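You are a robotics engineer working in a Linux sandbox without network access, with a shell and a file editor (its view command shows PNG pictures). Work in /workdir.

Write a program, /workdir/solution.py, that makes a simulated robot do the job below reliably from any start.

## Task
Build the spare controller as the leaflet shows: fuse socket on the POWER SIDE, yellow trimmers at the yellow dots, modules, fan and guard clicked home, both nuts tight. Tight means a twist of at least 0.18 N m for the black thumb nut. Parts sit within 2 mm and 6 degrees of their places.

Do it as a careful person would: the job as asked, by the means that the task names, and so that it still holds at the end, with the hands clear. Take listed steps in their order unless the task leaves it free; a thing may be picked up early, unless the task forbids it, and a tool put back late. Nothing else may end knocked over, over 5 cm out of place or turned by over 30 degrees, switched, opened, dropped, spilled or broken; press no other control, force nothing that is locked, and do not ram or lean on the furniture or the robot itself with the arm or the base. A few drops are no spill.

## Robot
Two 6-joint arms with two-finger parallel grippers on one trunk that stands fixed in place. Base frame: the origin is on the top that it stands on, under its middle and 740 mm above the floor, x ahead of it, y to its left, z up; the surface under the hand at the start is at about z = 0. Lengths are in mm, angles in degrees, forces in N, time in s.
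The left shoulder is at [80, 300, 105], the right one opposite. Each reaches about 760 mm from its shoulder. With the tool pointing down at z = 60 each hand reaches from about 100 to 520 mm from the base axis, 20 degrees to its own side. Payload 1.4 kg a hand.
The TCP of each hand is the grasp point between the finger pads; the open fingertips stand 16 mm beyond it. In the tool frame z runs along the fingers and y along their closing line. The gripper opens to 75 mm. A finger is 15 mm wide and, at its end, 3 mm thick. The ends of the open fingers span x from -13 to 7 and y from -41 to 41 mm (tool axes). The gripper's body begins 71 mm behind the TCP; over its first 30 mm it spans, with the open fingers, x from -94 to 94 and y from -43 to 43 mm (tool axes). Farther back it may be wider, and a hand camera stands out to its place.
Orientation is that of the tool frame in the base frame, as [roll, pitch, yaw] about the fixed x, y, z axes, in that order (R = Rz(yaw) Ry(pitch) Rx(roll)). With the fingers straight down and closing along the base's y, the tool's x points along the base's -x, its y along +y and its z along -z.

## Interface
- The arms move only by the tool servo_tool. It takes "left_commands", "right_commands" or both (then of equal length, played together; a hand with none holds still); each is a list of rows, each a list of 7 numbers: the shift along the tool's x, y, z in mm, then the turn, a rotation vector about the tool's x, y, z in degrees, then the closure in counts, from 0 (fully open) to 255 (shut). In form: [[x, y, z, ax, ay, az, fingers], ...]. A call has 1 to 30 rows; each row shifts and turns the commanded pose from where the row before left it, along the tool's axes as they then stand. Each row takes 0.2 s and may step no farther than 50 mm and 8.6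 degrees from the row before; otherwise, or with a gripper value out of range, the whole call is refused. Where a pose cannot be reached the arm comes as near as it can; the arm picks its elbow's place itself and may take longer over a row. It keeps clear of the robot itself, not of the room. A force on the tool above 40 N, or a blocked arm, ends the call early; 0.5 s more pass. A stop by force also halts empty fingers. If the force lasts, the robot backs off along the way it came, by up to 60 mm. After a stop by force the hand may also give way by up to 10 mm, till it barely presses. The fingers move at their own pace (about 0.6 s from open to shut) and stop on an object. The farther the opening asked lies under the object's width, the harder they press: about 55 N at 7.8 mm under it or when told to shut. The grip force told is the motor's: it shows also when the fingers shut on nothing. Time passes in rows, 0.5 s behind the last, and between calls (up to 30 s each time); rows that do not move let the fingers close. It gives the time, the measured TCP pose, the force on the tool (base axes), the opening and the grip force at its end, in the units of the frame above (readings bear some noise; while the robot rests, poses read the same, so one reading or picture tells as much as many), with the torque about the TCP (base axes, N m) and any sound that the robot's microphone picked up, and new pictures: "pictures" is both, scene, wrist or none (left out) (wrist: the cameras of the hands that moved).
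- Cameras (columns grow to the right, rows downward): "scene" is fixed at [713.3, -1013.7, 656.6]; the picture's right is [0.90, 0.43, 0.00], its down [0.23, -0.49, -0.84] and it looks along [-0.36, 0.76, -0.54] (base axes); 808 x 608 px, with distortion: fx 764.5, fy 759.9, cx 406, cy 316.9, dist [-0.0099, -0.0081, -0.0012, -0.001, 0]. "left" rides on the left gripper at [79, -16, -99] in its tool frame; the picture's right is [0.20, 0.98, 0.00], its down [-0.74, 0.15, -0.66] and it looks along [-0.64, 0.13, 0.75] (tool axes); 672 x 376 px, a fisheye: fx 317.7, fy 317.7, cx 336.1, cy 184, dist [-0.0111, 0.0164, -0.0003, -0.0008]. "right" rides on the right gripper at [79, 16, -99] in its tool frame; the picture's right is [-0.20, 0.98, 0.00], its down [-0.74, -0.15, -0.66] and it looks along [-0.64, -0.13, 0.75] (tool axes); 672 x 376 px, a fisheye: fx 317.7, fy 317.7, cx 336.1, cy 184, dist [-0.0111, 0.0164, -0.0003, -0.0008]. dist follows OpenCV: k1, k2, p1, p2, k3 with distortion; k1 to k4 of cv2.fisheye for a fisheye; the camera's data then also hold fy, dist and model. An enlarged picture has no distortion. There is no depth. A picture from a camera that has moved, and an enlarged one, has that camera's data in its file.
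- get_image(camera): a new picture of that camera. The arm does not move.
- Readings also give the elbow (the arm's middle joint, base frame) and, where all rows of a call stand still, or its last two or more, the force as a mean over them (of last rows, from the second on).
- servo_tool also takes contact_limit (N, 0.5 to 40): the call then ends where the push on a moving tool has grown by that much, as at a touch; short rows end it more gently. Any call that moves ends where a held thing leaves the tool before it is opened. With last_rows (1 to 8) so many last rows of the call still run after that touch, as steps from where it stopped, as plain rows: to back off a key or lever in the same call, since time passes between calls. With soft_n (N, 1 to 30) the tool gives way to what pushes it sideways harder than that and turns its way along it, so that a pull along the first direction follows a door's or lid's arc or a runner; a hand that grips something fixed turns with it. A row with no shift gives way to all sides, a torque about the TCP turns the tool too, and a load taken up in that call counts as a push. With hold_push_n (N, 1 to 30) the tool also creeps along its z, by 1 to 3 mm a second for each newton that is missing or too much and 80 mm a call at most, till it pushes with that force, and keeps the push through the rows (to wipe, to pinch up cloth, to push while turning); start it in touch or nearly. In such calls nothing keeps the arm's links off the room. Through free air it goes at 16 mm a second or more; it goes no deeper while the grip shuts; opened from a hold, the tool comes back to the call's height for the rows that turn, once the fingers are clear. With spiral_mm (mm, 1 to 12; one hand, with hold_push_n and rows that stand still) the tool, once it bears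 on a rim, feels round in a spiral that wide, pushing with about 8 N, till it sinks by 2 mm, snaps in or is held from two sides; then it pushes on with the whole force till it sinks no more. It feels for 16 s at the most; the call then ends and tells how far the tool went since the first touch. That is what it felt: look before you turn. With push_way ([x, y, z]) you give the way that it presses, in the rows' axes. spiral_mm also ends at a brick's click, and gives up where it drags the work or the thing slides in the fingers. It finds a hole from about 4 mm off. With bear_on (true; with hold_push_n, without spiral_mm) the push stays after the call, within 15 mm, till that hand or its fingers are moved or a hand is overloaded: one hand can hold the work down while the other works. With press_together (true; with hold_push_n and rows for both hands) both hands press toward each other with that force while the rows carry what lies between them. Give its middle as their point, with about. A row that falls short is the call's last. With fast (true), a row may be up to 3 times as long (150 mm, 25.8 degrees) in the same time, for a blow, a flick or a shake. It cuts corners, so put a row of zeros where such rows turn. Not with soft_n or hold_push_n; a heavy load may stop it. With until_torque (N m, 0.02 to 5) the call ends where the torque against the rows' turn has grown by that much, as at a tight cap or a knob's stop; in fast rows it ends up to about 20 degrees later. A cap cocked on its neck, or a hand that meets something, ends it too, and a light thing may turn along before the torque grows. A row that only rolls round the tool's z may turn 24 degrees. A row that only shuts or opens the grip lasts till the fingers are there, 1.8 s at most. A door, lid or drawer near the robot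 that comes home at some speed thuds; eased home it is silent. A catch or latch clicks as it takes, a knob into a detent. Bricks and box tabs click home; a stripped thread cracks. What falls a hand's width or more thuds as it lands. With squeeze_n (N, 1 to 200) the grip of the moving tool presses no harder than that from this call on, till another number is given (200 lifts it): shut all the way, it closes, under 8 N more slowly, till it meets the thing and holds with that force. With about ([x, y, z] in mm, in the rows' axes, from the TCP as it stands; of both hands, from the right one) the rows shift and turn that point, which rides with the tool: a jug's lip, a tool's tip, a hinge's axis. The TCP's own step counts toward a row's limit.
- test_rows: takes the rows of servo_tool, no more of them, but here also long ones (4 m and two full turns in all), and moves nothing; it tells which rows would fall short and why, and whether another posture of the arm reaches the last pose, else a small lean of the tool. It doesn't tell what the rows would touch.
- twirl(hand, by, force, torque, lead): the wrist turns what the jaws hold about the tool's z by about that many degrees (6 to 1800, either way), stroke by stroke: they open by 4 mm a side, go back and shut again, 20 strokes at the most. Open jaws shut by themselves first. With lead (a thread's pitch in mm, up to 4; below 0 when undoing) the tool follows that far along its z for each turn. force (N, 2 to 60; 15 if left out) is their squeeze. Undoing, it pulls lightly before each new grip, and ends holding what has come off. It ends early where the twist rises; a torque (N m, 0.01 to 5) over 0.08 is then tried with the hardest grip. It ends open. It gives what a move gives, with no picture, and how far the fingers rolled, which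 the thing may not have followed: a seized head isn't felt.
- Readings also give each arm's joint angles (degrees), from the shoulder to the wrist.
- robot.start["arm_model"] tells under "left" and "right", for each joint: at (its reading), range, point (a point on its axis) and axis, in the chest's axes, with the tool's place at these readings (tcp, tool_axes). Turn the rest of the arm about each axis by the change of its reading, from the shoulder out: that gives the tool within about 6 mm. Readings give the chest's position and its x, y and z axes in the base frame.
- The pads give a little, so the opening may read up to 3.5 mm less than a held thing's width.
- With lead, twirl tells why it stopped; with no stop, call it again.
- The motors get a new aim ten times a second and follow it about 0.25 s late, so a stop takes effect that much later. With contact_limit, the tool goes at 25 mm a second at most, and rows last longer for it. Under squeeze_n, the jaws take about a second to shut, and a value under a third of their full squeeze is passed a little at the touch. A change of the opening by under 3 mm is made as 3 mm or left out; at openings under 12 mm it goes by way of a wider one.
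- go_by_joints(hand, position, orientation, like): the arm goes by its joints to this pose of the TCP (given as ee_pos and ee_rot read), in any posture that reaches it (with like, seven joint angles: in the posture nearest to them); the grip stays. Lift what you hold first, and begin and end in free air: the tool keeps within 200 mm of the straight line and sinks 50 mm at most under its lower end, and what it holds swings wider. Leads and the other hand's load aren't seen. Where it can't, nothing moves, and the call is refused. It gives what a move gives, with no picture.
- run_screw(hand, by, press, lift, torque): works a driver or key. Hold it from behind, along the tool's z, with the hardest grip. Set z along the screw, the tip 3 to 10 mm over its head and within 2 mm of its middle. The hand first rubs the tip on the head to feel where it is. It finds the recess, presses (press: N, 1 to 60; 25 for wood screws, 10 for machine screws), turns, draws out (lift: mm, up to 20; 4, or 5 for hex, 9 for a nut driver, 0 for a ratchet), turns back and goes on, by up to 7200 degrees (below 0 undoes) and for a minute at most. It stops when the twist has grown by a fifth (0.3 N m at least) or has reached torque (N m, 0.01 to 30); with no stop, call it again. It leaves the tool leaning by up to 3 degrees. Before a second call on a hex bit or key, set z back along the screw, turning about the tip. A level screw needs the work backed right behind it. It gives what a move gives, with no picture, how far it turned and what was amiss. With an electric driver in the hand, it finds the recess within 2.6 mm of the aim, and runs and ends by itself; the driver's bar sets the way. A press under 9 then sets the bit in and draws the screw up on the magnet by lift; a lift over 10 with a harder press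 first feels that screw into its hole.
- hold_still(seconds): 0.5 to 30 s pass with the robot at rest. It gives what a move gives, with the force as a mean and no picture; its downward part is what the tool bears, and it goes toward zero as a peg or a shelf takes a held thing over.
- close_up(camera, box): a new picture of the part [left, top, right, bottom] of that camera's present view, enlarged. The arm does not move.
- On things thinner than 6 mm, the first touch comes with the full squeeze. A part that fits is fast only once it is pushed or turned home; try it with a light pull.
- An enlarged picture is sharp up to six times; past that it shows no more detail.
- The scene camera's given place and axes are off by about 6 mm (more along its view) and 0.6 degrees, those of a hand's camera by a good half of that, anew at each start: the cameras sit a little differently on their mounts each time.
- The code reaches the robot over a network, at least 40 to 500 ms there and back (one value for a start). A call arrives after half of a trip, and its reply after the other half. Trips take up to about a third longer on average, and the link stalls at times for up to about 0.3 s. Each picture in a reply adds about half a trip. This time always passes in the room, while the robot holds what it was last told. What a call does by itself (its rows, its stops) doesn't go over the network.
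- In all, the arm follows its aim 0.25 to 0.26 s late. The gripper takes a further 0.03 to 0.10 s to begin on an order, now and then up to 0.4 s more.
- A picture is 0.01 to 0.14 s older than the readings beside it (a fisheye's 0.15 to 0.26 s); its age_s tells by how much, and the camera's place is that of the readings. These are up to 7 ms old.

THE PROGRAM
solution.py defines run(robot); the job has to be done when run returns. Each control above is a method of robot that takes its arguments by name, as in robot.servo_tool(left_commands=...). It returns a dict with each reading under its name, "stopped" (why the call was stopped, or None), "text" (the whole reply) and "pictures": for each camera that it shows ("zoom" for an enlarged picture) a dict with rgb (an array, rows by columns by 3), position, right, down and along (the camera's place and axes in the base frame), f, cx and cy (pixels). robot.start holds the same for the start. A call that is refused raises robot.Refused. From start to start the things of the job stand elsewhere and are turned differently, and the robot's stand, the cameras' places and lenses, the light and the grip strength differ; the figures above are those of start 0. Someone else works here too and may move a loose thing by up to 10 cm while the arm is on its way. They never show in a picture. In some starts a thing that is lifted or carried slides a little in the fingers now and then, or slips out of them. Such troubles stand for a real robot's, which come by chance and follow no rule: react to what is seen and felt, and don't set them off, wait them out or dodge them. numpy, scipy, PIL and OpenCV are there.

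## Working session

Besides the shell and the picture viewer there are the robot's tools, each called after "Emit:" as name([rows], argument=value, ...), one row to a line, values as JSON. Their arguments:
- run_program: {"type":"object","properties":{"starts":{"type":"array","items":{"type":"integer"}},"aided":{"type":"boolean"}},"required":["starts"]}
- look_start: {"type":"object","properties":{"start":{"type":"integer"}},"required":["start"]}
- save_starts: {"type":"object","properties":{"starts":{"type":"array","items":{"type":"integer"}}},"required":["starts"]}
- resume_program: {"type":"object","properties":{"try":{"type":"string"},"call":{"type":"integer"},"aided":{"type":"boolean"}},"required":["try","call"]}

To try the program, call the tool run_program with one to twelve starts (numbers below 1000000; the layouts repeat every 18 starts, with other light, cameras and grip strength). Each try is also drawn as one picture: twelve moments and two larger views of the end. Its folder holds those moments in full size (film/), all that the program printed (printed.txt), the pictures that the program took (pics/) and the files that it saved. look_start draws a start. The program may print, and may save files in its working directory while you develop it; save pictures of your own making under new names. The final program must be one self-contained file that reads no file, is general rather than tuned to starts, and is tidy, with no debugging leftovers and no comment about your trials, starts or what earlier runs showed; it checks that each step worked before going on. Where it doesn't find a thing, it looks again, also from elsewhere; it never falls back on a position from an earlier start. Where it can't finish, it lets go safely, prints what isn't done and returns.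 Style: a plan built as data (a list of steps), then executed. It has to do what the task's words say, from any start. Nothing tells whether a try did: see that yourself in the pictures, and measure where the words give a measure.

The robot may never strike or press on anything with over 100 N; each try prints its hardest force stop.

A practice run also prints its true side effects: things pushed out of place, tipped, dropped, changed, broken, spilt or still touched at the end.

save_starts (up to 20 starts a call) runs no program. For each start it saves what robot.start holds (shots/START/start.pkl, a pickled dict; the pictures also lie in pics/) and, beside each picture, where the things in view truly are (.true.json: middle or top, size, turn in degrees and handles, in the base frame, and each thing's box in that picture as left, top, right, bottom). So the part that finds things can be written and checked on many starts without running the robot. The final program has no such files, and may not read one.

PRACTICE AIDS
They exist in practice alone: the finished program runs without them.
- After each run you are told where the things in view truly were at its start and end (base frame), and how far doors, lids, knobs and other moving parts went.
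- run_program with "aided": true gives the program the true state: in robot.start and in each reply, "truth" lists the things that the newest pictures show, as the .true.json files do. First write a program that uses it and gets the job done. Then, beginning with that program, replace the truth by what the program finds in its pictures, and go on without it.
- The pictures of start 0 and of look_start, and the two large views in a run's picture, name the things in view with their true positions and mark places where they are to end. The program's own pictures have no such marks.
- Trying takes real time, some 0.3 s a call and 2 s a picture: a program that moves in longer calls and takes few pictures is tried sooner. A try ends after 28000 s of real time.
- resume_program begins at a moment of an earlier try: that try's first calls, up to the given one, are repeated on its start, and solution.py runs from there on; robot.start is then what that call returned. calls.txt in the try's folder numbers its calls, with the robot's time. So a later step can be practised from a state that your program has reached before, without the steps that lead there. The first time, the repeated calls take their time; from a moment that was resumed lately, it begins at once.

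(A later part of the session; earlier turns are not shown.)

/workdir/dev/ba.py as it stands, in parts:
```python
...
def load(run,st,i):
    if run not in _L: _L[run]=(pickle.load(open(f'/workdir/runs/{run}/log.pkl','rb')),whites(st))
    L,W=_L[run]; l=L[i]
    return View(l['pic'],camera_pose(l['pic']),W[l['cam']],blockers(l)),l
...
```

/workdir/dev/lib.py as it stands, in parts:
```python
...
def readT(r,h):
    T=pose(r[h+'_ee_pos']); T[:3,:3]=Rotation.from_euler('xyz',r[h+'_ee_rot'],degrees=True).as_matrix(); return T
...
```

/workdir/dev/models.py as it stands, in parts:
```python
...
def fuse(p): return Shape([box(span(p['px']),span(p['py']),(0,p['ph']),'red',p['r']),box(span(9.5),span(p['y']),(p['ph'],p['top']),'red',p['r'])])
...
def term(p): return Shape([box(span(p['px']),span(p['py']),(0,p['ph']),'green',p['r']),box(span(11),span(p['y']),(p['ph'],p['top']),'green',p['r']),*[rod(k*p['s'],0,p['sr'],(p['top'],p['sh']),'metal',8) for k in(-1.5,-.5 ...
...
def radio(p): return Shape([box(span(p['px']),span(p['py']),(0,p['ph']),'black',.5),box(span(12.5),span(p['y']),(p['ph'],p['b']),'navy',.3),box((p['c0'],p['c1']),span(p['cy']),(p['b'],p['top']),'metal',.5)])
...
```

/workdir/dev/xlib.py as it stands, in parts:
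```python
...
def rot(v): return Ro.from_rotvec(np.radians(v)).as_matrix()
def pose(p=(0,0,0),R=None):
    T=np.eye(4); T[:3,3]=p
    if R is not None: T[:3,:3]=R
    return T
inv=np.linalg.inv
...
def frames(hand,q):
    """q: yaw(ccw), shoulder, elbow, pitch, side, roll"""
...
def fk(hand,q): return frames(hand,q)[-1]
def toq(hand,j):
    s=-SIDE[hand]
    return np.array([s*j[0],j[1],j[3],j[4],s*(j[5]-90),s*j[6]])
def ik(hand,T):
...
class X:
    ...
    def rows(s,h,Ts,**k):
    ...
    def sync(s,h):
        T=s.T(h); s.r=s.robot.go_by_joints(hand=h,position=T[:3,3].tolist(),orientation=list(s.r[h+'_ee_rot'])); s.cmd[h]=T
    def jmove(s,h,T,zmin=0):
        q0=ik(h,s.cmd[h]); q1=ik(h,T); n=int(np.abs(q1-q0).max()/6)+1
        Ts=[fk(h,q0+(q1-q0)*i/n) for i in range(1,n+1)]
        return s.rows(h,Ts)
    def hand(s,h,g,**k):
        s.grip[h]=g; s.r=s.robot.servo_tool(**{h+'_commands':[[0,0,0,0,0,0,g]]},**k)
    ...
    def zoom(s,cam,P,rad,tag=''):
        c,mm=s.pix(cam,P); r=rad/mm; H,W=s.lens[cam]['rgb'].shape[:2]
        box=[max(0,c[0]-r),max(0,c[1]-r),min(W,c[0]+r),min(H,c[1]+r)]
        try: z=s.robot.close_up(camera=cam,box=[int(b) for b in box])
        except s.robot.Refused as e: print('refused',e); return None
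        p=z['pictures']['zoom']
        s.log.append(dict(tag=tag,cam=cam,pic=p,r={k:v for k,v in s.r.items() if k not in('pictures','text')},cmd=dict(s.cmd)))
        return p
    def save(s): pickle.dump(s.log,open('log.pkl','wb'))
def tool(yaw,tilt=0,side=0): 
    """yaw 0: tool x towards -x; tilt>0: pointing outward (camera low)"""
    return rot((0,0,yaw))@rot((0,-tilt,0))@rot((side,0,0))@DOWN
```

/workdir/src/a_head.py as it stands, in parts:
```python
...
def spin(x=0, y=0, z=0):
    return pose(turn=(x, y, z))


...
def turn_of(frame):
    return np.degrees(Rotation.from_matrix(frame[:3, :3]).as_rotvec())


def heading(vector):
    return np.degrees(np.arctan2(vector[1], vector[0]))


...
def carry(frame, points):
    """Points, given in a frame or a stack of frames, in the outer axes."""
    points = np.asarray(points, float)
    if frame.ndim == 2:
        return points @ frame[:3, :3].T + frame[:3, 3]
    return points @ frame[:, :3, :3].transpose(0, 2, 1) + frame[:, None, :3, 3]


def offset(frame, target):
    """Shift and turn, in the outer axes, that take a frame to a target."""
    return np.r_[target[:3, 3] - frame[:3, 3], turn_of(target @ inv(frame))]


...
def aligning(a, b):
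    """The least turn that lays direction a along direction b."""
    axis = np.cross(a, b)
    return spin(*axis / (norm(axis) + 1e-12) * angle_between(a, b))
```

View /workdir/tmp/a.png

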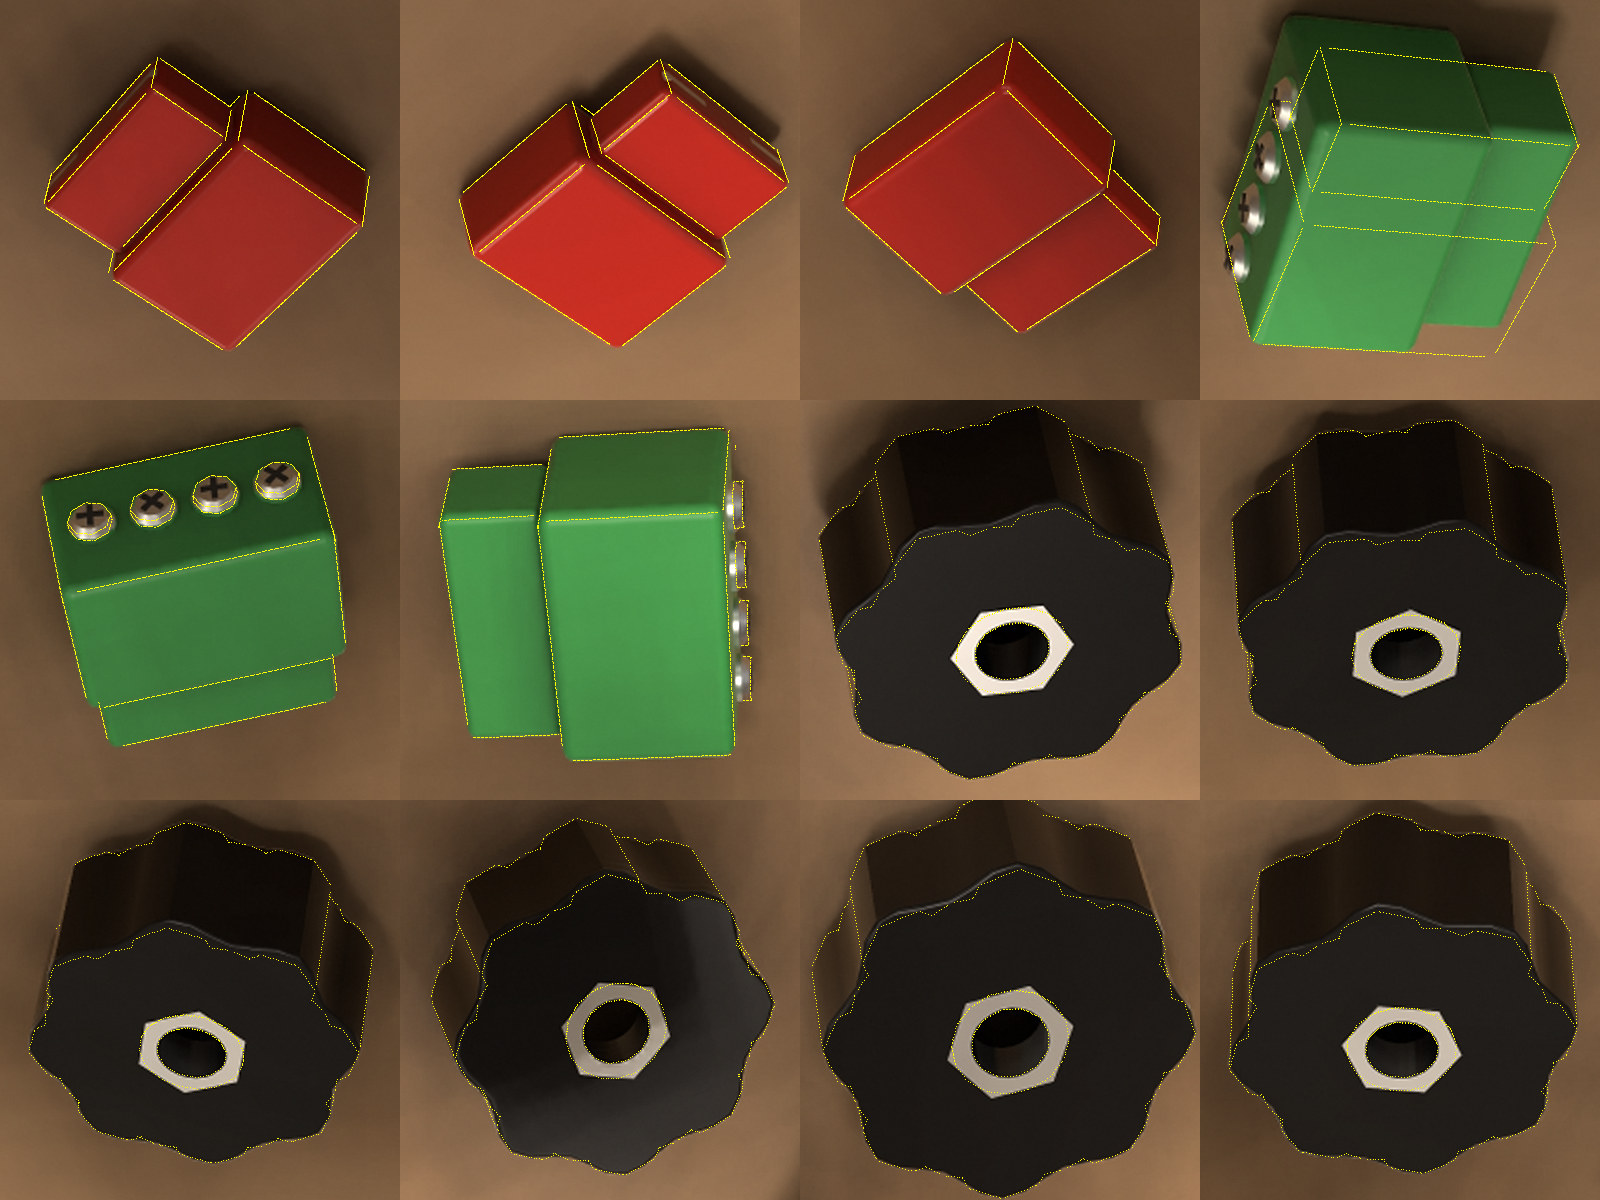

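```bash
cd /workdir
cat > tmp/e1.py <<'EOF'
import sys; sys.path.insert(0,'/workdir/dev')
from ba import *
import xlib
from scipy.optimize import least_squares
p,rs,Ts=pickle.load(open('/workdir/tmp/ba_base.pkl','rb'))
D={}
for r,T in zip(rs,Ts):
    v,l=load(r[0],r[1],r[2])
    if l['cam']=='scene': print('scene',r[1],T[:3,3],turn_of(T)); continue
    h=l['cam']; q=xlib.toq(h,l['r'][h+'_joint angles']); R=readT(l['r'],h)
    D.setdefault((r[1],h),[]).append((r[2],q,inv(R)@v.camera,inv(v.camera)@T,T,offset(R,xlib.fk(h,q))))
def torques(h,q):
    Fr=xlib.frames(h,q); 
    ms=[(1.0,carry(Fr[1],(0,0,132)),1),(1.0,carry(Fr[2],(-60,0,130)),2),(0.45,carry(Fr[3],(0,0,50)),3),(0.4,carry(Fr[4],(0,0,10)),4),(0.8,carry(Fr[5],(10,0,70)),5)]
    ax=[2,1,1,1,0,2]
    return np.array([sum(np.cross(c-Fr[j][:3,3],(0,0,-9.81*m))@Fr[j][:3,ax[j]] for m,c,k in ms if k>=j)/1000 for j in range(6)])
for (st,h),L in D.items():
    print('==',st,h,len(L))
    for i,q,M,CB,T,e in L:
        y=heading(T[:3,0]); 
        print(i,q.round(0),T[:3,3].round(1),round(y%180,1),(turn_of(aligning(UP,T[:3,2]))[:2]).round(1),torques(h,q).round(1))
    for mode in range(3):
        def res(x,prior=True):
            out=[]
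            for i,q,M,CB,T,e in L:
                dq=x[3:9]*(mode>0)+(mode>1)*x[15:21]*torques(h,q)
                B=xlib.fk(h,q+dq)@M@pose(x[9:12],x[12:15])@CB
                B0=pose((x[0],x[1],0),(0,0,x[2]))
                if B[:3,0]@B0[:3,0]<0: B=B@spin(z=180)
                out.append(offset(B0,B)/(1,1,1,.4,.4,.4))
            if not prior: return np.array(out)*(1,1,1,.4,.4,.4)
            return np.r_[np.ravel(out),x[3:9]/2,x[9:12]/3,x[12:15]/.5,x[15:21]/1]
        x0=np.r_[L[0][4][:2,3],heading(L[0][4][:3,0]),np.zeros(18)]
        s=least_squares(res,x0,loss='soft_l1'); x=s.x
        print('mode',mode,'base',x[:3],'dq',x[3:9],'mount',x[9:15],'comp',x[15:21]); r=res(x,False); print('  rms',np.sqrt((r**2).mean(0)))
    print(r.round(1))
EOF
python tmp/e1.py
```

```text
scene 11 [287.36  48.73   8.14] [ 0.06  0.03 90.21]
== 14 right 21
7 [ 29.   9. 104.  60.  22. -12.] [ 381.  -254.4   -9.1] 131.7 [-0.2  2.1] [ 0.   6.8  5.6  0.1 -0.2  0. ]
8 [ 3. 14. 90. 72. -8. 32.] [ 381.1 -246.4    1.6] 130.9 [1.2 3.4] [ 0.   7.5  5.5  0.   0.1 -0. ]
9 [ 45.   8. 101.  74.  36.  78.] [ 382.5 -260.6   -2.8] 132.1 [-0.6  1.1] [ 0.   6.4  5.4 -0.1 -0.3  0. ]
10 [ 21. -21. 123.  55.   9. -30.] [ 374.6 -253.7  -11. ] 131.9 [1.6 3.3] [ 0.   3.1  6.   0.6 -0.1  0. ]
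11 [ -6. -12. 115.  63. -18. -90.] [ 374.2 -247.    -4.9] 131.8 [3.  4.2] [0.  4.1 5.9 0.4 0.1 0. ]
13 [  6.   2. 102.  64.  -3.  38.] [ 380.5 -247.7   -2.1] 131.2 [1.5 3. ] [ 0.   6.   5.7  0.3  0.1 -0. ]
14 [ 11.   5.  96.  74.  -2. -80.] [ 375.2 -250.2  -11. ] 131.4 [1.5 3.2] [ 0.   6.2  5.6  0.1 -0.1  0. ]
15 [ -3. -20. 126.  50. -18. -32.] [ 376.6 -244.7   -6.3] 132.1 [3.2 3.8] [ 0.   3.4  6.1  0.6  0.1 -0. ]
16 [ 22.  20.  87.  80.   8. -86.] [ 372.  -258.6    1.1] 131.2 [-0.1  3.3] [ 0.   8.1  5.3 -0.2 -0.2 -0. ]
17 [ 26.  -6. 114.  58.  22. 103.] [ 383.3 -256.4   -4.7] 131.7 [0.3 2.3] [ 0.   5.   5.9  0.4 -0.1 -0. ]
18 [ -1. -15. 121.  51. -12.  35.] [ 381.1 -245.7   -3.9] 131.7 [2.5 3.4] [ 0.   4.   6.   0.6  0.2 -0. ]
19 [ 40.   2. 105.  69.  32.  85.] [ 382.6 -258.7   -3.6] 132.0 [-0.2  1.4] [ 0.   5.9  5.6  0.1 -0.2 -0. ]
20 [ 15. -29. 136.  42.   2. -43.] [ 376.  -251.5  -12.5] 132.4 [2.3 3.7] [ 0.   2.3  6.3  0.8 -0.1  0. ]
21 [17. 15. 84. 79.  7. 17.] [ 379.  -252.2   -3.1] 131.5 [1.7 2.3] [ 0.   7.5  5.4 -0.  -0.   0. ]
22 [ 25.   6. 106.  63.  25.  93.] [ 384.1 -257.5   -4.5] 132.1 [-0.1  1. ] [ 0.   6.4  5.6  0.2 -0.2 -0. ]
23 [  7.  -8. 105.  68.  -5.  -5.] [ 375.  -247.3   -5.1] 131.5 [1.9 3.4] [ 0.   4.7  5.7  0.3  0.  -0. ]
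24 [ 12.  17.  82.  81.  -1. -24.] [ 375.2 -246.6   -1.9] 131.3 [-1.7  6. ] [ 0.   7.7  5.3 -0.1 -0.  -0. ]
25 [10. 25. 76. 84.  4. 60.] [ 382.9 -252.6    0.8] 130.8 [0.3 3.8] [ 0.   8.7  5.3 -0.2  0.   0. ]
26 [  6.   2. 107.  59. -10. -36.] [ 375.1 -247.9   -3. ] 131.4 [2.1 3.8] [ 0.   6.   5.8  0.3  0.1 -0. ]
27 [  9.  -6. 103.  71.  -4. -24.] [ 373.3 -247.6   -5.2] 131.6 [1.7 3.4] [0.  4.9 5.7 0.3 0.  0. ]
28 [ 13.  18.  88.  73.   1. -10.] [ 377.3 -247.1   -1. ] 131.3 [-1.2  5.2] [ 0.   7.9  5.4 -0.  -0.   0. ]
mode 0 base [ 377.38 -254.13  132.29] dq [ 0.  0.  0.  0.  0. -0.] mount [-3.23 -3.68 -5.65 -1.63 -0.09 -1.38] comp [0. 0. 0. 0. 0. 0.]
  rms [1.59 3.53 3.67 1.9  2.37 0.44]
mode 1 base [ 397.15 -255.01  134.77] dq [ 0.11 -0.71  0.35 -2.99  0.98 -3.52] mount [-2.91  0.44  0.99  0.38 -0.2  -0.14] comp [0. 0. 0. 0. 0. 0.]
  rms [1.36 1.29 1.83 0.83 0.79 0.18]
mode 2 base [ 397.39 -255.11  134.78] dq [ 0.11 -0.65  0.1  -2.65  1.01 -3.54] mount [-3.02 -0.74  2.07  0.34 -0.18 -0.12] comp [-0.   -0.01 -0.02  0.12  0.67  0.04]
  rms [1.36 1.3  1.81 0.81 0.76 0.18]
[[ 3.5 -0.2 -3.3 -0.8 -0.1 -0. ]
 [-0.3  0.3  1.7 -0.  -0.2 -0.2]
 [-0.6  0.3  0.2 -0.1 -0.1  0.2]
 [-0.9 -1.7 -0.6 -0.   0.2 -0.2]
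 [ 0.2 -0.   0.5  0.1 -0.1 -0.1]
 [-0.7  0.6  0.3  0.1 -0.1 -0.2]
 [ 4.2  2.7 -7.   0.4 -0.6  0.1]
 [ 0.3 -0.3  0.6  0.1 -0.1 -0.1]
 [-1.5 -0.4  1.4  0.   0.2  0.2]
 [ 0.2  1.1  0.2 -0.2 -0.   0.1]
 [ 0.1 -0.2  0.1 -0.  -0.1 -0.3]
 [-0.4  0.7  0.3  0.  -0.1  0.1]
 [ 0.4 -1.1 -0.2  0.   0.1 -0.1]
 [ 1.3 -1.4 -0.8  1.2 -0.4  0.3]
 [ 0.2 -1.4 -0.9 -0.1 -1.   0.4]
 [-0.3 -0.3 -0.   0.  -0.1 -0.1]
 [ 0.5  2.5 -0.8 -2.6  2.4  0. ]
 [ 0.3 -2.6  0.9 -0.   0.9 -0.4]
 [-0.4 -0.1  0.2  0.2 -0.  -0.1]
 [-1.5  0.9  0.   0.  -0.   0.1]
 [ 0.   1.8  0.1 -2.1  1.9  0.1]]
== 11 right 4
34 [54. 30. 63. 83. -0. 77.] [294.7  63.7   0.9] 87.2 [3.7 3.5] [ 0.   9.5  5.4  0.1  0.1 -0. ]
35 [61. 31. 64. 80. 10. 46.] [292.9  63.6   3.2] 88.2 [ 3.8 -0.2] [ 0.   9.7  5.4  0.1 -0.   0. ]
36 [54. 30. 65. 80. -4. 15.] [300.6  65.1  -4.5] 87.6 [ 3.8 -2.5] [ 0.   9.5  5.4  0.1  0.1 -0. ]
38 [ 46.  32.  65.  85. -19. -99.] [283.6  73.1  -1.8] 87.4 [ 3.5 -0.7] [ 0.   9.6  5.3 -0.   0.1  0. ]
mode 0 base [288.32  66.27 -92.42] dq [ 0. -0. -0.  0. -0. -0.] mount [ 3.09 -3.01 -5.46  0.25 -0.15 -0.17] comp [0. 0. 0. 0. 0. 0.]
  rms [2.98 1.87 2.96 3.54 2.35 0.34]
mode 1 base [281.88  45.4  -91.55] dq [ 0.14  0.33  0.04  2.91  1.72 -0.61] mount [ 1.83 -1.77 -9.68  0.19  0.16 -0.06] comp [0. 0. 0. 0. 0. 0.]
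  rms [2.53 2.37 3.74 0.09 2.3  0.35]
mode 2 base [281.34  44.45 -91.63] dq [ 0.12 -0.1  -0.25  2.61  1.72 -0.54] mount [  1.96  -1.58 -10.01   0.19   0.18  -0.05] comp [ 0.    0.01  0.17  0.53 -0.09  0.02]
  rms [2.43 2.38 3.71 0.09 2.3  0.36]
[[ 0.8  3.7  2.  -0.   4.2 -0.4]
 [-1.2 -0.3  5.   0.1  0.2  0.6]
 [ 4.3 -3.  -3.4  0.1 -1.7 -0.1]
 [-1.7  0.3 -3.9  0.   0.1  0. ]]
== 11 left 5
53 [-45.   1. 101.  68.   6.  75.] [297.   39.5  -0. ] 89.5 [-0.4 -2.1] [ 0.   5.9  5.7  0.3  0.  -0. ]
54 [-47.   4.  98.  69.   5.  59.] [298.3  40.5  -0.7] 90.0 [-0.1 -1.9] [ 0.   6.3  5.7  0.2  0.  -0. ]
55 [-53.   3. 100.  66.  -4.  -7.] [301.2  39.1   1.1] 90.0 [-0.4 -2.2] [ 0.   6.1  5.7  0.3  0.  -0. ]
56 [-50.  23.  77.  81.  -5. -52.] [301.9  44.8  -2.5] 90.1 [-0.  -1.9] [ 0.   8.6  5.3 -0.1 -0.  -0. ]
57 [-49.  13.  91.  73.  -6. -99.] [305.4  48.1  -2.8] 90.9 [-0.  -1.9] [ 0.   7.4  5.5  0.1 -0.   0. ]
mode 0 base [299.48  44.25 -89.72] dq [ 0. -0.  0. -0.  0. -0.] mount [ 1.08  0.19 -3.3   0.52  0.14 -0.13] comp [0. 0. 0. 0. 0. 0.]
  rms [1.73 0.95 1.14 0.32 1.83 0.46]
mode 1 base [287.11  47.4  -89.64] dq [-0.06 -0.28  0.55  1.12  1.28 -0.38] mount [ 1.42  0.05 -5.06  0.17  0.05 -0.08] comp [0. 0. 0. 0. 0. 0.]
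  rms [1.8  0.88 0.63 0.13 0.09 0.54]
mode 2 base [287.53  47.33 -89.75] dq [-0.05 -0.29 -0.18  1.17  1.31 -0.24] mount [ 1.81 -0.33 -4.5   0.15  0.1  -0.05] comp [-0.    0.01  0.09  0.75 -0.07  0.04]
  rms [1.55 0.88 0.61 0.13 0.07 0.54]
[[-0.5 -1.8  0.4 -0.2 -0.1 -0.7]
 [ 1.   0.4 -0.6  0.2  0.  -0.1]
 [-0.8  0.1  0.3  0.1 -0.1 -0.1]
 [-0.7 -0.   0.6 -0.1 -0.   0.2]
 [ 3.1  0.5 -1.  -0.  -0.   0.9]]
```

```bash
cd /workdir && cat > solution.py <<'EOF'
import sys; sys.path.insert(0,'/workdir/dev')
from xlib import *
def run(robot):
    x=X(robot); h='right'; rng=np.random.default_rng(0); M=[]
    def rec(tag): M.append((tag,x.cmd[h].copy(),{k:v for k,v in x.r.items() if k!='pictures'}))
    x.sync(h)
    x.rows(h,[pose((400,-300,200),tool(0)),pose((380,-440,120),tool(-20))])
    for yaw in (-100,-30,60):
        x.jmove(h,pose((385,-460,45),tool(yaw))); x.zoom(h,(385,-460,8),30,'radio module')
    x.jmove(h,pose((300,-540,60),tool(-45)))
    for g in (0,128,200,255):
        x.hand(h,g); x.zoom(h,x.T(h)[:3,3],85,'fingers')
    x.jmove(h,pose((280,-520,80),tool(-45)))
    for C in (pose((280,-520,80),tool(-45)),pose((420,-330,120),tool(30))):
        x.rows(h,[C]); rec('far')
        for i in range(30):
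            s=[.3,.6,1.5,4][i%4]
            T=pose(C[:3,3]+rng.normal(size=3)*s*2,C[:3,:3]@rot(rng.normal(size=3)*s*.7)) if i%4==3 else x.cmd[h]@pose(rng.normal(size=3)*s,rot(rng.normal(size=3)*s*.4))
            x.rows(h,[T]); rec('small')
    x.r=robot.hold_still(seconds=2); rec('still')
    x.rows(h,[pose((300,-520,120),tool(-45)),pose((280,-520,40),tool(-45))]); rec('above')
    def show(t):
        rec(t); print(t,'|',x.T(h)[:3,3],x.r[h+'_ee_rot'],x.r[h+'_ft_force'],x.r['time_s'],x.r['stopped'])
    show('above')
    def raw(rows,**k): x.r=robot.servo_tool(right_commands=[list(r)+[255] for r in rows],**k)
    raw([(0,0,4,0,0,0)]*10,contact_limit=5); show('touch5'); print(x.r['text'])
    raw([(0,0,0,0,0,0)]*3); show('zero')
    for i in range(4): raw([(0,0,2,0,0,0)]); show('down2'); x.zoom(h,x.T(h)[:3,3],85,'press')
    raw([(0,0,-20,0,0,0)]); show('up20')
    raw([(0,0,0,0,0,0)]*10,hold_push_n=10); show('hold10'); print(x.r['text'])
    raw([(0,0,0,0,0,0)]*3); show('zero')
    raw([(0,0,0,0,0,0)]*10,hold_push_n=30); show('hold30'); x.zoom(h,x.T(h)[:3,3],85,'press')
    raw([(0,0,0,0,0,0)]*3); show('zero')
    raw([(0,0,-20,0,0,0)]); show('up20')
    raw([(0,0,0,0,0,0)]*5,hold_push_n=15,spiral_mm=3); show('spiral'); print(x.r['text'])
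    raw([(0,0,-20,0,0,0)]); show('up20')
    print([k for k in x.r])
    x.save(); pickle.dump(M,open('moves.pkl','wb'))
EOF
```

```text
(no output)
```

Emit:
run_program(starts=[0])

```text
start 0: the program ran to its end; ended at 141 s after 101 calls; force stops 0; side effects: none; picture: runs/008_start0/film.png
truly, at the start (base frame, mm): circuit board middle [185.0, -197.0, 10.0], turned 51.0 degrees; blue hood middle [299.0, 84.0, 23.0], turned 129.0 degrees; motor driver middle [565.0, -261.0, 8.0], turned 27.0 degrees; motor driver middle [651.0, -318.0, 8.0], turned 49.0 degrees; motor driver middle [757.0, -340.0, 8.0], turned -166.0 degrees; motor driver middle [428.0, -218.0, 12.0], turned -117.0 degrees; motor driver middle [378.0, -226.0, 12.0], turned -53.0 degrees; red fuse middle [318.0, -395.0, 4.0], turned 168.0 degrees; terminal block middle [402.0, -76.0, 7.0], turned -18.0 degrees; radio module middle [385.0, -460.0, 8.0], turned 175.0 degrees; black fan middle [570.0, -146.0, 10.0], turned 113.0 degrees; white fan guard middle [644.0, -247.0, 5.0], turned 147.0 degrees; black thumb nut middle [465.0, -36.0, 8.0], turned -20.0 degrees; black thumb nut middle [393.0, -315.0, 8.0], turned 164.0 degrees; leaflet middle [611.0, 45.0, 133.0], turned -45.0 degrees; stepper motor middle [-123.0, 228.0, 36.0], turned 55.0 degrees
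truly, at the end (base frame, mm): circuit board middle [185.0, -197.0, 10.0], turned 51.0 degrees; blue hood middle [299.0, 84.0, 23.0], turned 129.0 degrees; motor driver middle [565.0, -261.0, 8.0], turned 27.0 degrees; motor driver middle [651.0, -318.0, 8.0], turned 49.0 degrees; motor driver middle [757.0, -340.0, 8.0], turned -166.0 degrees; motor driver middle [428.0, -218.0, 12.0], turned -117.0 degrees; motor driver middle [378.0, -226.0, 12.0], turned -53.0 degrees; red fuse middle [318.0, -395.0, 4.0], turned 168.0 degrees; terminal block middle [402.0, -76.0, 7.0], turned -18.0 degrees; radio module middle [385.0, -460.0, 8.0], turned 175.0 degrees; black fan middle [570.0, -146.0, 10.0], turned 113.0 degrees; white fan guard middle [644.0, -247.0, 5.0], turned 147.0 degrees; black thumb nut middle [465.0, -36.0, 8.0], turned -20.0 degrees; black thumb nut middle [393.0, -315.0, 8.0], turned 164.0 degrees; leaflet middle [611.0, 45.0, 133.0], turned -45.0 degrees; stepper motor middle [-123.0, 228.0, 36.0], turned 55.0 degrees
force: [0.2, 0.3, 0.3]
left_mean force: [-0.05, -0.21, 0.01]
left_moment: [0.0, -0.01, -0.02]
left_gripper_width: 75.0
left_finger_force: 0.0
left_joint angles: [0.6, 4.4, 0.0, 98.4, 78.2, 89.5, 0.5]
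left_elbow: [100.0, 300.1, 368.0]
right_ee_pos: [314.4, -443.6, 17.3]
right_ee_rot: [-176.7, 5.4, 150.3]
right_ft_force: [0.7, 0.4, 1.9]
right_mean force: [0.13, 0.09, 1.13]
right_moment: [0.0, 0.04, -0.01]
right_gripper_width: 0.0
right_finger_force: 42.3
right_joint angles: [-27.7, 13.7, 0.0, 113.8, 47.3, 93.5, 2.0]
right_elbow: [133.0, -338.0, 362.2]
right joints allow a turn about the tool's z of: [120.0, -120.0]
chest position: [-0.1, -0.1, 104.9]
chest axes: [[1.0, 0.0, 0.0], [0.0, 1.0, 0.0], [0.0, 0.0, 1.0]]
zero | [ 314.4 -443.5   17.4] [-176.7, 5.4, 150.3] [0.2, -0.2, 2.4] 116.8 None
hold30 | [ 314.  -443.8   14.8] [-176.7, 5.4, 150.3] [-0.4, 2.5, 27.2] 119.6 None
zero | [ 314.  -443.8   14.8] [-176.8, 5.4, 150.3] [0.0, 3.2, 27.9] 121.6 None
up20 | [ 313.9 -443.6   16. ] [-176.8, 5.4, 150.3] [0.8, 1.2, 15.6] 122.7 None
spiral | [ 314.1 -443.7   16.4] [-177.1, 5.1, 150.1] [0.5, 0.1, 10.3] 139.8 None
time_s: 139.8
left_ee_pos: [304.2, 295.7, 133.3]
left_ee_rot: [-179.5, -1.0, 179.9]
left_ft_force: [0.4, -0.8, 0.5]
left_mean force: [-0.05, -0.04, 0.05]
left_moment: [0.03, 0.02, 0.0]
left_gripper_width: 75.0
left_finger_force: 0.0
left_joint angles: [0.6, 4.4, 0.0, 98.4, 78.2, 89.5, 0.5]
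left_elbow: [100.0, 300.1, 368.0]
right_ee_pos: [314.1, -443.7, 16.4]
right_ee_rot: [-177.1, 5.1, 150.1]
right_ft_force: [0.5, 0.1, 10.3]
right_mean force: [0.03, 0.47, 9.55]
right_moment: [0.05, 0.1, 0.05]
right_gripper_width: 0.0
right_finger_force: 42.6
right_joint angles: [-28.0, 14.0, 0.0, 113.5, 47.4, 93.1, 1.9]
right_elbow: [133.8, -339.0, 361.0]
right joints allow a turn about the tool's z of: [120.0, -120.0]
the right tool went since the first touch: [0.0, -0.2, 0.0]
chest position: [-0.1, -0.1, 104.9]
chest axes: [[1.0, 0.0, 0.0001], [0.0, 1.0, -0.0002], [-0.0001, 0.0002, 1.0]]
up20 | [ 311.1 -441.7   19.5] [-177.0, 4.1, 150.2] [-2.6, 0.6, -0.7] 140.8 None
['stopped', 'text', 'time_s', 'left_ee_pos', 'left_ee_rot', 'left_ft_force', 'left_moment', 'left_gripper_width', 'left_finger_force', 'left_joint angles', 'left_elbow', 'right_ee_pos', 'right_ee_rot', 'right_ft_force', 'right_moment', 'right_gripper_width', 'right_finger_force', 'right_joint angles', 'right_elbow', "right joints allow a turn about the tool's z of", 'chest position', 'chest axes', 'pictures']
```

```bash
cd /workdir && grep -v '^left\|^chest\|^right_\|^right j\|^time_s' runs/008_start0/printed.txt; cut -c1-170 runs/008_start0/calls.txt | head -24
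```

```text
refused -102 is not a number from 0 to 376
above | [ 310.2 -437.6   81.5] [-176.7, 4.8, 150.5] [2.9, -0.4, 0.0] 100.6 None
touch5 | [ 313.7 -441.8   46.7] [-176.7, 5.4, 150.3] [0.0, 0.6, 0.6] 103.4 None
zero | [ 313.7 -441.8   46.6] [-176.7, 5.4, 150.3] [0.1, 0.3, 1.2] 104.9 None
down2 | [ 313.5 -441.8   44. ] [-176.7, 5.4, 150.3] [-0.1, 0.0, 0.4] 106.0 None
down2 | [ 314.1 -441.9   41.7] [-176.7, 5.4, 150.3] [0.6, -0.3, 1.5] 107.6 None
down2 | [ 314.1 -442.1   40.2] [-176.7, 5.4, 150.3] [-0.4, -0.3, 0.7] 109.2 None
down2 | [ 313.5 -441.7   38.4] [-176.7, 5.4, 150.3] [1.1, -0.1, 0.8] 110.8 None
up20 | [ 307.9 -438.2   49. ] [-176.6, 3.8, 150.3] [0.2, 0.4, -1.6] 112.4 None
hold10 | [ 314.4 -443.6   17.3] [-176.7, 5.4, 150.3] [0.7, 0.4, 1.9] 115.3 None
zero | [ 314.4 -443.5   17.4] [-176.7, 5.4, 150.3] [0.2, -0.2, 2.4] 116.8 None
hold30 | [ 314.  -443.8   14.8] [-176.7, 5.4, 150.3] [-0.4, 2.5, 27.2] 119.6 None
zero | [ 314.  -443.8   14.8] [-176.8, 5.4, 150.3] [0.0, 3.2, 27.9] 121.6 None
up20 | [ 313.9 -443.6   16. ] [-176.8, 5.4, 150.3] [0.8, 1.2, 15.6] 122.7 None
spiral | [ 314.1 -443.7   16.4] [-177.1, 5.1, 150.1] [0.5, 0.1, 10.3] 139.8 None
the right tool went since the first touch: [0.0, -0.2, 0.0]
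up20 | [ 311.1 -441.7   19.5] [-177.0, 4.1, 150.2] [-2.6, 0.6, -0.7] 140.8 None
['stopped', 'text', 'time_s', 'left_ee_pos', 'left_ee_rot', 'left_ft_force', 'left_moment', 'left_gripper_width', 'left_finger_force', 'left_joint angles', 'left_elbow', 'right_ee_pos', 'right_ee_rot', 'right_ft_force', 'right_moment', 'right_gripper_width', 'right_finger_force', 'right_joint angles', 'right_elbow', "right joints allow a turn about the tool's z of", 'chest position', 'chest axes', 'pictures']
1 0.9 s go_by_joints
2 2.1 s servo_tool
3 5.3 s servo_tool
4 5.7 s close_up
5 9.0 s servo_tool
6 9.3 s close_up
7 13.2 s servo_tool
8 17.2 s servo_tool
9 18.3 s servo_tool
10 18.6 s close_up
11 20.1 s servo_tool
12 20.4 s close_up
13 21.9 s servo_tool
14 22.3 s close_up
15 23.9 s servo_tool
16 24.3 s close_up
17 25.7 s servo_tool
18 26.8 s servo_tool
19 27.9 s servo_tool
20 28.9 s servo_tool
21 30.0 s servo_tool
22 31.1 s servo_tool
23 32.1 s servo_tool
24 33.2 s servo_tool
```

```bash
cd /workdir && cat > tmp/f1.py <<'EOF'
import sys; sys.path.insert(0,'/workdir/dev')
from xlib import *
L=pickle.load(open('runs/008_start0/log.pkl','rb'))
for l in L: print(l['tag'],l['cmd']['right'][:3,3],l['r']['right_ee_pos'],l['r']['right_ee_rot'],l['r']['right_joint angles'],ik('right',l['cmd']['right']))
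M=pickle.load(open('runs/008_start0/moves.pkl','rb'))
for t,C,r in M[:3]: print(t,C[:3,3],r['right_ee_pos'],r['stopped'])
print(L[1]['r'].keys())
EOF
python tmp/f1.py
```

```text
radio module [ 385. -460.   45.] [407.8, -313.2, 71.6] [-179.0, -0.5, 100.4] [-9.1, 21.2, 0.0, 91.6, 68.3, 89.9, 70.5] [-32.65  25.02  92.25  62.73   0.    67.35]
radio module [ 385. -460.   45.] [408.6, -315.7, 75.1] [179.8, -0.3, 169.2] [-3.6, 27.6, 0.0, 81.5, 71.2, 89.8, 7.3] [-26.62  31.5   82.49  66.01   0.     3.38]
fingers [ 300. -540.   60.] [355.3, -417.9, 88.2] [-179.9, -1.0, 155.5] [-22.1, 21.1, 0.0, 88.0, 71.9, 90.1, 2.4] [-45.    25.77  87.68  66.55  -0.     0.  ]
fingers [ 300. -540.   60.] [355.2, -418.0, 88.3] [-179.9, -1.0, 155.5] [-22.1, 21.1, 0.0, 88.0, 71.9, 90.1, 2.4] [-45.    25.77  87.68  66.55  -0.     0.  ]
fingers [ 300. -540.   60.] [355.2, -418.1, 88.3] [-179.9, -1.0, 155.5] [-22.1, 21.1, 0.0, 88.0, 71.9, 90.1, 2.4] [-45.    25.77  87.68  66.55  -0.     0.  ]
fingers [ 300. -540.   60.] [355.3, -418.2, 88.4] [-179.9, -1.0, 155.5] [-22.1, 21.1, 0.0, 88.0, 71.9, 90.1, 2.4] [-45.    25.77  87.68  66.55  -0.     0.  ]
press [ 280. -520.   40.] [313.5, -441.8, 44.0] [-176.7, 5.4, 150.3] [-27.5, 11.3, 0.0, 110.1, 53.3, 93.5, 2.2] [-45.    20.69  99.58  59.73   0.     0.  ]
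press [ 280. -520.   40.] [314.1, -441.9, 41.7] [-176.7, 5.4, 150.3] [-27.5, 11.6, 0.0, 110.3, 52.8, 93.5, 2.2] [-45.    20.69  99.58  59.73   0.     0.  ]
press [ 280. -520.   40.] [314.1, -442.1, 40.2] [-176.7, 5.4, 150.3] [-27.5, 11.7, 0.0, 110.6, 52.4, 93.5, 2.2] [-45.    20.69  99.58  59.73   0.     0.  ]
press [ 280. -520.   40.] [313.5, -441.7, 38.4] [-176.7, 5.4, 150.3] [-27.5, 11.7, 0.0, 111.1, 51.9, 93.5, 2.2] [-45.    20.69  99.58  59.73   0.     0.  ]
press [ 280. -520.   40.] [314.0, -443.8, 14.8] [-176.7, 5.4, 150.3] [-27.9, 13.9, 0.0, 114.0, 46.7, 93.4, 1.8] [-45.    20.69  99.58  59.73   0.     0.  ]
far [ 280. -520.   80.] [332.4, -407.7, 108.6] None
small [ 279.95 -520.     79.81] [332.4, -407.7, 108.6] None
small [ 279.79 -519.05   80.23] [331.1, -406.8, 108.9] None
dict_keys(['stopped', 'time_s', 'left_ee_pos', 'left_ee_rot', 'left_ft_force', 'left_moment', 'left_gripper_width', 'left_finger_force', 'left_joint angles', 'left_elbow', 'right_ee_pos', 'right_ee_rot', 'right_ft_force', 'right_moment', 'right_gripper_width', 'right_finger_force', 'right_joint angles', 'right_elbow', "right joints allow a turn about the tool's z of", 'chest position', 'chest axes'])
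```

```bash
cd /workdir
cat > solution.py <<'EOF'
import sys; sys.path.insert(0,'/workdir/dev')
from xlib import *
def run(robot):
    x=X(robot); h='right'; rng=np.random.default_rng(0); M=[]
    def rec(tag): M.append((tag,x.cmd[h].copy(),{k:v for k,v in x.r.items() if k!='pictures'}))
    x.sync(h)
    x.rows(h,[pose((380,-440,110),tool(-20))])
    for yaw in (-100,-30,60):
        x.jmove(h,pose((385,-460,45),tool(yaw))); x.zoom(h,(385,-460,8),30,'radio module')
    x.jmove(h,pose((280,-520,80),tool(-45)))
    for C in (pose((280,-520,80),tool(-45)),pose((420,-430,100),tool(30)),pose((560,-430,100),tool(-20,45))):
        x.jmove(h,C); rec('far'); q0=ik(h,C); q=q0
        for i in range(30):
            q=q0+rng.normal(size=6)*1.2 if i%3==0 else q+rng.normal(size=6)*.5
            x.rows(h,[fk(h,q)]); rec('small')
        x.r=robot.hold_still(seconds=3); rec('still')
    x.jmove(h,pose((280,-520,60),tool(-45)))
    def show(t):
        rec(t); print(t,'|',x.T(h)[:3,3],x.r[h+'_ee_rot'],x.r[h+'_ft_force'],x.r['time_s'],x.r['stopped'])
    x.hand(h,255); x.rows(h,[pose((280,-520,36),tool(-45))]); show('above')
    def raw(rows,**k): x.r=robot.servo_tool(right_commands=[list(r)+[255] for r in rows],**k)
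    raw([(0,0,4,0,0,0)]*15,contact_limit=5); show('touch5')
    raw([(0,0,0,0,0,0)]*3); show('zero')
    raw([(0,0,-20,0,0,0)]); show('up20')
    raw([(0,0,0,0,0,0)]*10,hold_push_n=20); show('hold20')
    x.sync(h); show('sync')
    x.rows(h,[pose((280,-520,36),tool(-45))]); show('above')
    raw([(0,0,0,0,0,0)]*15,hold_push_n=20); show('hold20')
    x.r=robot.servo_tool(right_commands=[[0]*7]*2); show('open')
    x.r=robot.go_by_joints(hand=h,position=[280,-520,50],orientation=list(x.r[h+'_ee_rot'])); show('joints up')
    raw([(0,0,-40,0,0,0)]*8); show('short'); print([l for l in x.r['text'].split('\n') if not l.startswith(('left','right_','chest'))])
    x.save(); pickle.dump(M,open('moves.pkl','wb'))
EOF
```

```text
(no output)
```

Emit:
run_program(starts=[0,1])

```text
start 0: the program ran to its end; ended at 159 s after 118 calls; force stops 0; side effects: none; picture: runs/009_start0/film.png
truly, at the start (base frame, mm): circuit board middle [185.0, -197.0, 10.0], turned 51.0 degrees; blue hood middle [299.0, 84.0, 23.0], turned 129.0 degrees; motor driver middle [565.0, -261.0, 8.0], turned 27.0 degrees; motor driver middle [651.0, -318.0, 8.0], turned 49.0 degrees; motor driver middle [757.0, -340.0, 8.0], turned -166.0 degrees; motor driver middle [428.0, -218.0, 12.0], turned -117.0 degrees; motor driver middle [378.0, -226.0, 12.0], turned -53.0 degrees; red fuse middle [318.0, -395.0, 4.0], turned 168.0 degrees; terminal block middle [402.0, -76.0, 7.0], turned -18.0 degrees; radio module middle [385.0, -460.0, 8.0], turned 175.0 degrees; black fan middle [570.0, -146.0, 10.0], turned 113.0 degrees; white fan guard middle [644.0, -247.0, 5.0], turned 147.0 degrees; black thumb nut middle [465.0, -36.0, 8.0], turned -20.0 degrees; black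 thumb nut middle [393.0, -315.0, 8.0], turned 164.0 degrees; leaflet middle [611.0, 45.0, 133.0], turned -45.0 degrees; stepper motor middle [-123.0, 228.0, 36.0], turned 55.0 degrees
truly, at the end (base frame, mm): circuit board middle [185.0, -197.0, 10.0], turned 51.0 degrees; blue hood middle [299.0, 84.0, 23.0], turned 129.0 degrees; motor driver middle [565.0, -261.0, 8.0], turned 27.0 degrees; motor driver middle [651.0, -318.0, 8.0], turned 49.0 degrees; motor driver middle [757.0, -340.0, 8.0], turned -166.0 degrees; motor driver middle [428.0, -218.0, 12.0], turned -117.0 degrees; motor driver middle [378.0, -226.0, 12.0], turned -53.0 degrees; red fuse middle [318.0, -395.0, 4.0], turned 168.0 degrees; terminal block middle [402.0, -76.0, 7.0], turned -18.0 degrees; radio module middle [385.0, -460.0, 8.0], turned 175.0 degrees; black fan middle [570.0, -146.0, 10.0], turned 113.0 degrees; white fan guard middle [644.0, -247.0, 5.0], turned 147.0 degrees; black thumb nut middle [465.0, -36.0, 8.0], turned -20.0 degrees; black thumb nut middle [393.0, -315.0, 8.0], turned 164.0 degrees; leaflet middle [611.0, 45.0, 133.0], turned -45.0 degrees; stepper motor middle [-123.0, 228.0, 36.0], turned 55.0 degrees
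above | [ 281.4 -521.3   39.4] [-179.9, 0.6, 134.9] [1.6, -1.7, 1.0] 139.7 None
touch5 | [ 279.8 -520.4   18.2] [-179.9, 0.1, 134.9] [-0.8, 0.4, 1.4] 142.2 stopped in row 8 (right hand): the force on the tool changed by as much as was asked; the commanded pose now lies on the row's line, as far along as the tool got
zero | [ 280.1 -520.4   18.2] [-179.9, 0.1, 134.9] [0.2, -0.2, 1.3] 143.6 None
up20 | [ 278.3 -518.1   31.4] [-179.9, -0.9, 134.9] [-1.4, 0.6, -1.7] 144.7 None
hold20 | [ 281.9 -522.4   16.3] [-179.9, 1.2, 135.0] [0.6, -1.2, 15.8] 147.6 None
sync | [ 281.8 -521.7   18. ] [-179.9, 1.2, 135.0] [1.2, -0.2, 2.1] 148.7 None
above | [ 278.1 -517.7   31.3] [-179.9, -0.9, 134.9] [-0.5, 0.5, -1.5] 149.7 None
hold20 | [ 281.5 -521.6   16.2] [-179.9, 1.1, 135.0] [0.6, -1.0, 18.9] 153.6 None
open | [ 281.6 -521.3   18.6] [180.0, 1.1, 135.0] [-0.3, -0.9, 0.3] 156.0 None
joints up | [ 278.9 -518.3   45.1] [180.0, 0.2, 135.0] [-0.4, 0.2, -0.4] 157.2 None
short | [ 277.8 -517.3  171.9] [180.0, 1.5, 134.7] [-0.4, 2.0, 0.0] 158.8 None
['time_s: 158.8', 'right hand out of reach, approached as far as the arm can: row 4 (row 4: joint 4 at its end (1 is at the shoulder); short by 40.0 mm and 0.0 degrees)', "right joints allow a turn about the tool's z of: [120.0, -120.0]"]

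start 1: the program ran to its end; ended at 121 s after 118 calls; force stops 0; side effects: none; picture: runs/009_start1/film.png
truly, at the start (base frame, mm): circuit board middle [121.0, 44.0, 16.0], turned 129.0 degrees; blue hood middle [340.0, 220.0, 23.0], turned 20.0 degrees; motor driver middle [229.0, -155.0, 8.0], turned -111.0 degrees; motor driver middle [701.0, -306.0, 8.0], turned -30.0 degrees; motor driver middle [691.0, -411.0, 8.0], turned -97.0 degrees; motor driver middle [438.0, -394.0, 8.0], turned 47.0 degrees; motor driver middle [379.0, -267.0, 8.0], turned -31.0 degrees; red fuse middle [522.0, -237.0, 4.0], turned -82.0 degrees; terminal block middle [357.0, -172.0, 11.0], turned -19.0 degrees; radio module middle [591.0, -540.0, 8.0], turned 141.0 degrees; black fan middle [622.0, -205.0, 10.0], turned 105.0 degrees; white fan guard middle [762.0, -269.0, 5.0], turned 64.0 degrees; black thumb nut middle [451.0, -105.0, 8.0], turned 85.0 degrees; black thumb nut middle [468.0, -41.0, 8.0], turned -59.0 degrees; leaflet middle [611.0, 45.0, 133.0], turned -45.0 degrees; l-shaped letter middle [718.0, -562.0, 9.0], turned 125.0 degrees
truly, at the end (base frame, mm): circuit board middle [121.0, 44.0, 16.0], turned 129.0 degrees; blue hood middle [340.0, 220.0, 23.0], turned 20.0 degrees; motor driver middle [229.0, -155.0, 8.0], turned -111.0 degrees; motor driver middle [701.0, -306.0, 8.0], turned -30.0 degrees; motor driver middle [691.0, -411.0, 8.0], turned -97.0 degrees; motor driver middle [438.0, -394.0, 8.0], turned 47.0 degrees; motor driver middle [379.0, -267.0, 8.0], turned -31.0 degrees; red fuse middle [522.0, -237.0, 4.0], turned -82.0 degrees; terminal block middle [357.0, -172.0, 11.0], turned -19.0 degrees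; radio module middle [591.0, -540.0, 8.0], turned 141.0 degrees; black fan middle [622.0, -205.0, 10.0], turned 105.0 degrees; white fan guard middle [762.0, -269.0, 5.0], turned 64.0 degrees; black thumb nut middle [451.0, -105.0, 8.0], turned 85.0 degrees; black thumb nut middle [468.0, -41.0, 8.0], turned -59.0 degrees; leaflet middle [611.0, 45.0, 133.0], turned -45.0 degrees; stepper motor middle [-123.0, 228.0, 36.0], turned 55.0 degrees
above | [ 282.5 -521.6   40.2] [179.9, 1.0, 135.1] [0.2, -1.1, 1.1] 105.5 None
touch5 | [ 280.7 -520.1   17. ] [179.8, 0.2, 135.0] [-0.7, 2.1, 0.0] 107.6 stopped in row 8 (right hand): the force on the tool changed by as much as was asked; the commanded pose now lies on the row's line, as far along as the tool got
zero | [ 280.8 -520.2   17.1] [179.8, 0.3, 135.0] [0.4, -0.5, 0.5] 108.8 None
up20 | [ 278.2 -517.5   30.9] [179.9, -1.2, 135.1] [0.0, -0.2, -1.7] 109.5 None
hold20 | [ 282.2 -522.1   15.4] [179.9, 1.0, 135.1] [0.7, -1.2, 16.4] 112.1 None
sync | [ 282.2 -521.6   17.1] [179.9, 1.0, 135.1] [0.2, 0.1, 1.2] 112.9 None
above | [ 278.1 -516.5   30.1] [179.9, -0.9, 135.1] [-0.2, -0.1, -0.6] 113.6 None
hold20 | [ 281.7 -521.3   15.3] [179.9, 1.6, 135.1] [1.3, -1.7, 19.5] 117.2 None
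open | [ 282.2 -521.7   17.4] [179.8, 1.8, 135.1] [0.9, -0.7, 0.9] 119.3 None
joints up | [ 278.5 -517.8   44.8] [179.8, 0.6, 135.1] [-0.1, 0.0, -1.5] 120.1 None
short | [ 276.9 -515.6  174.6] [179.8, 2.0, 135.0] [-0.5, 0.6, 0.6] 121.5 None
['time_s: 121.5', 'right hand out of reach, approached as far as the arm can: row 4 (row 4: joint 4 at its end (1 is at the shoulder); short by 35.0 mm and 0.0 degrees)', "right joints allow a turn about the tool's z of: [120.0, -120.0]"]
```

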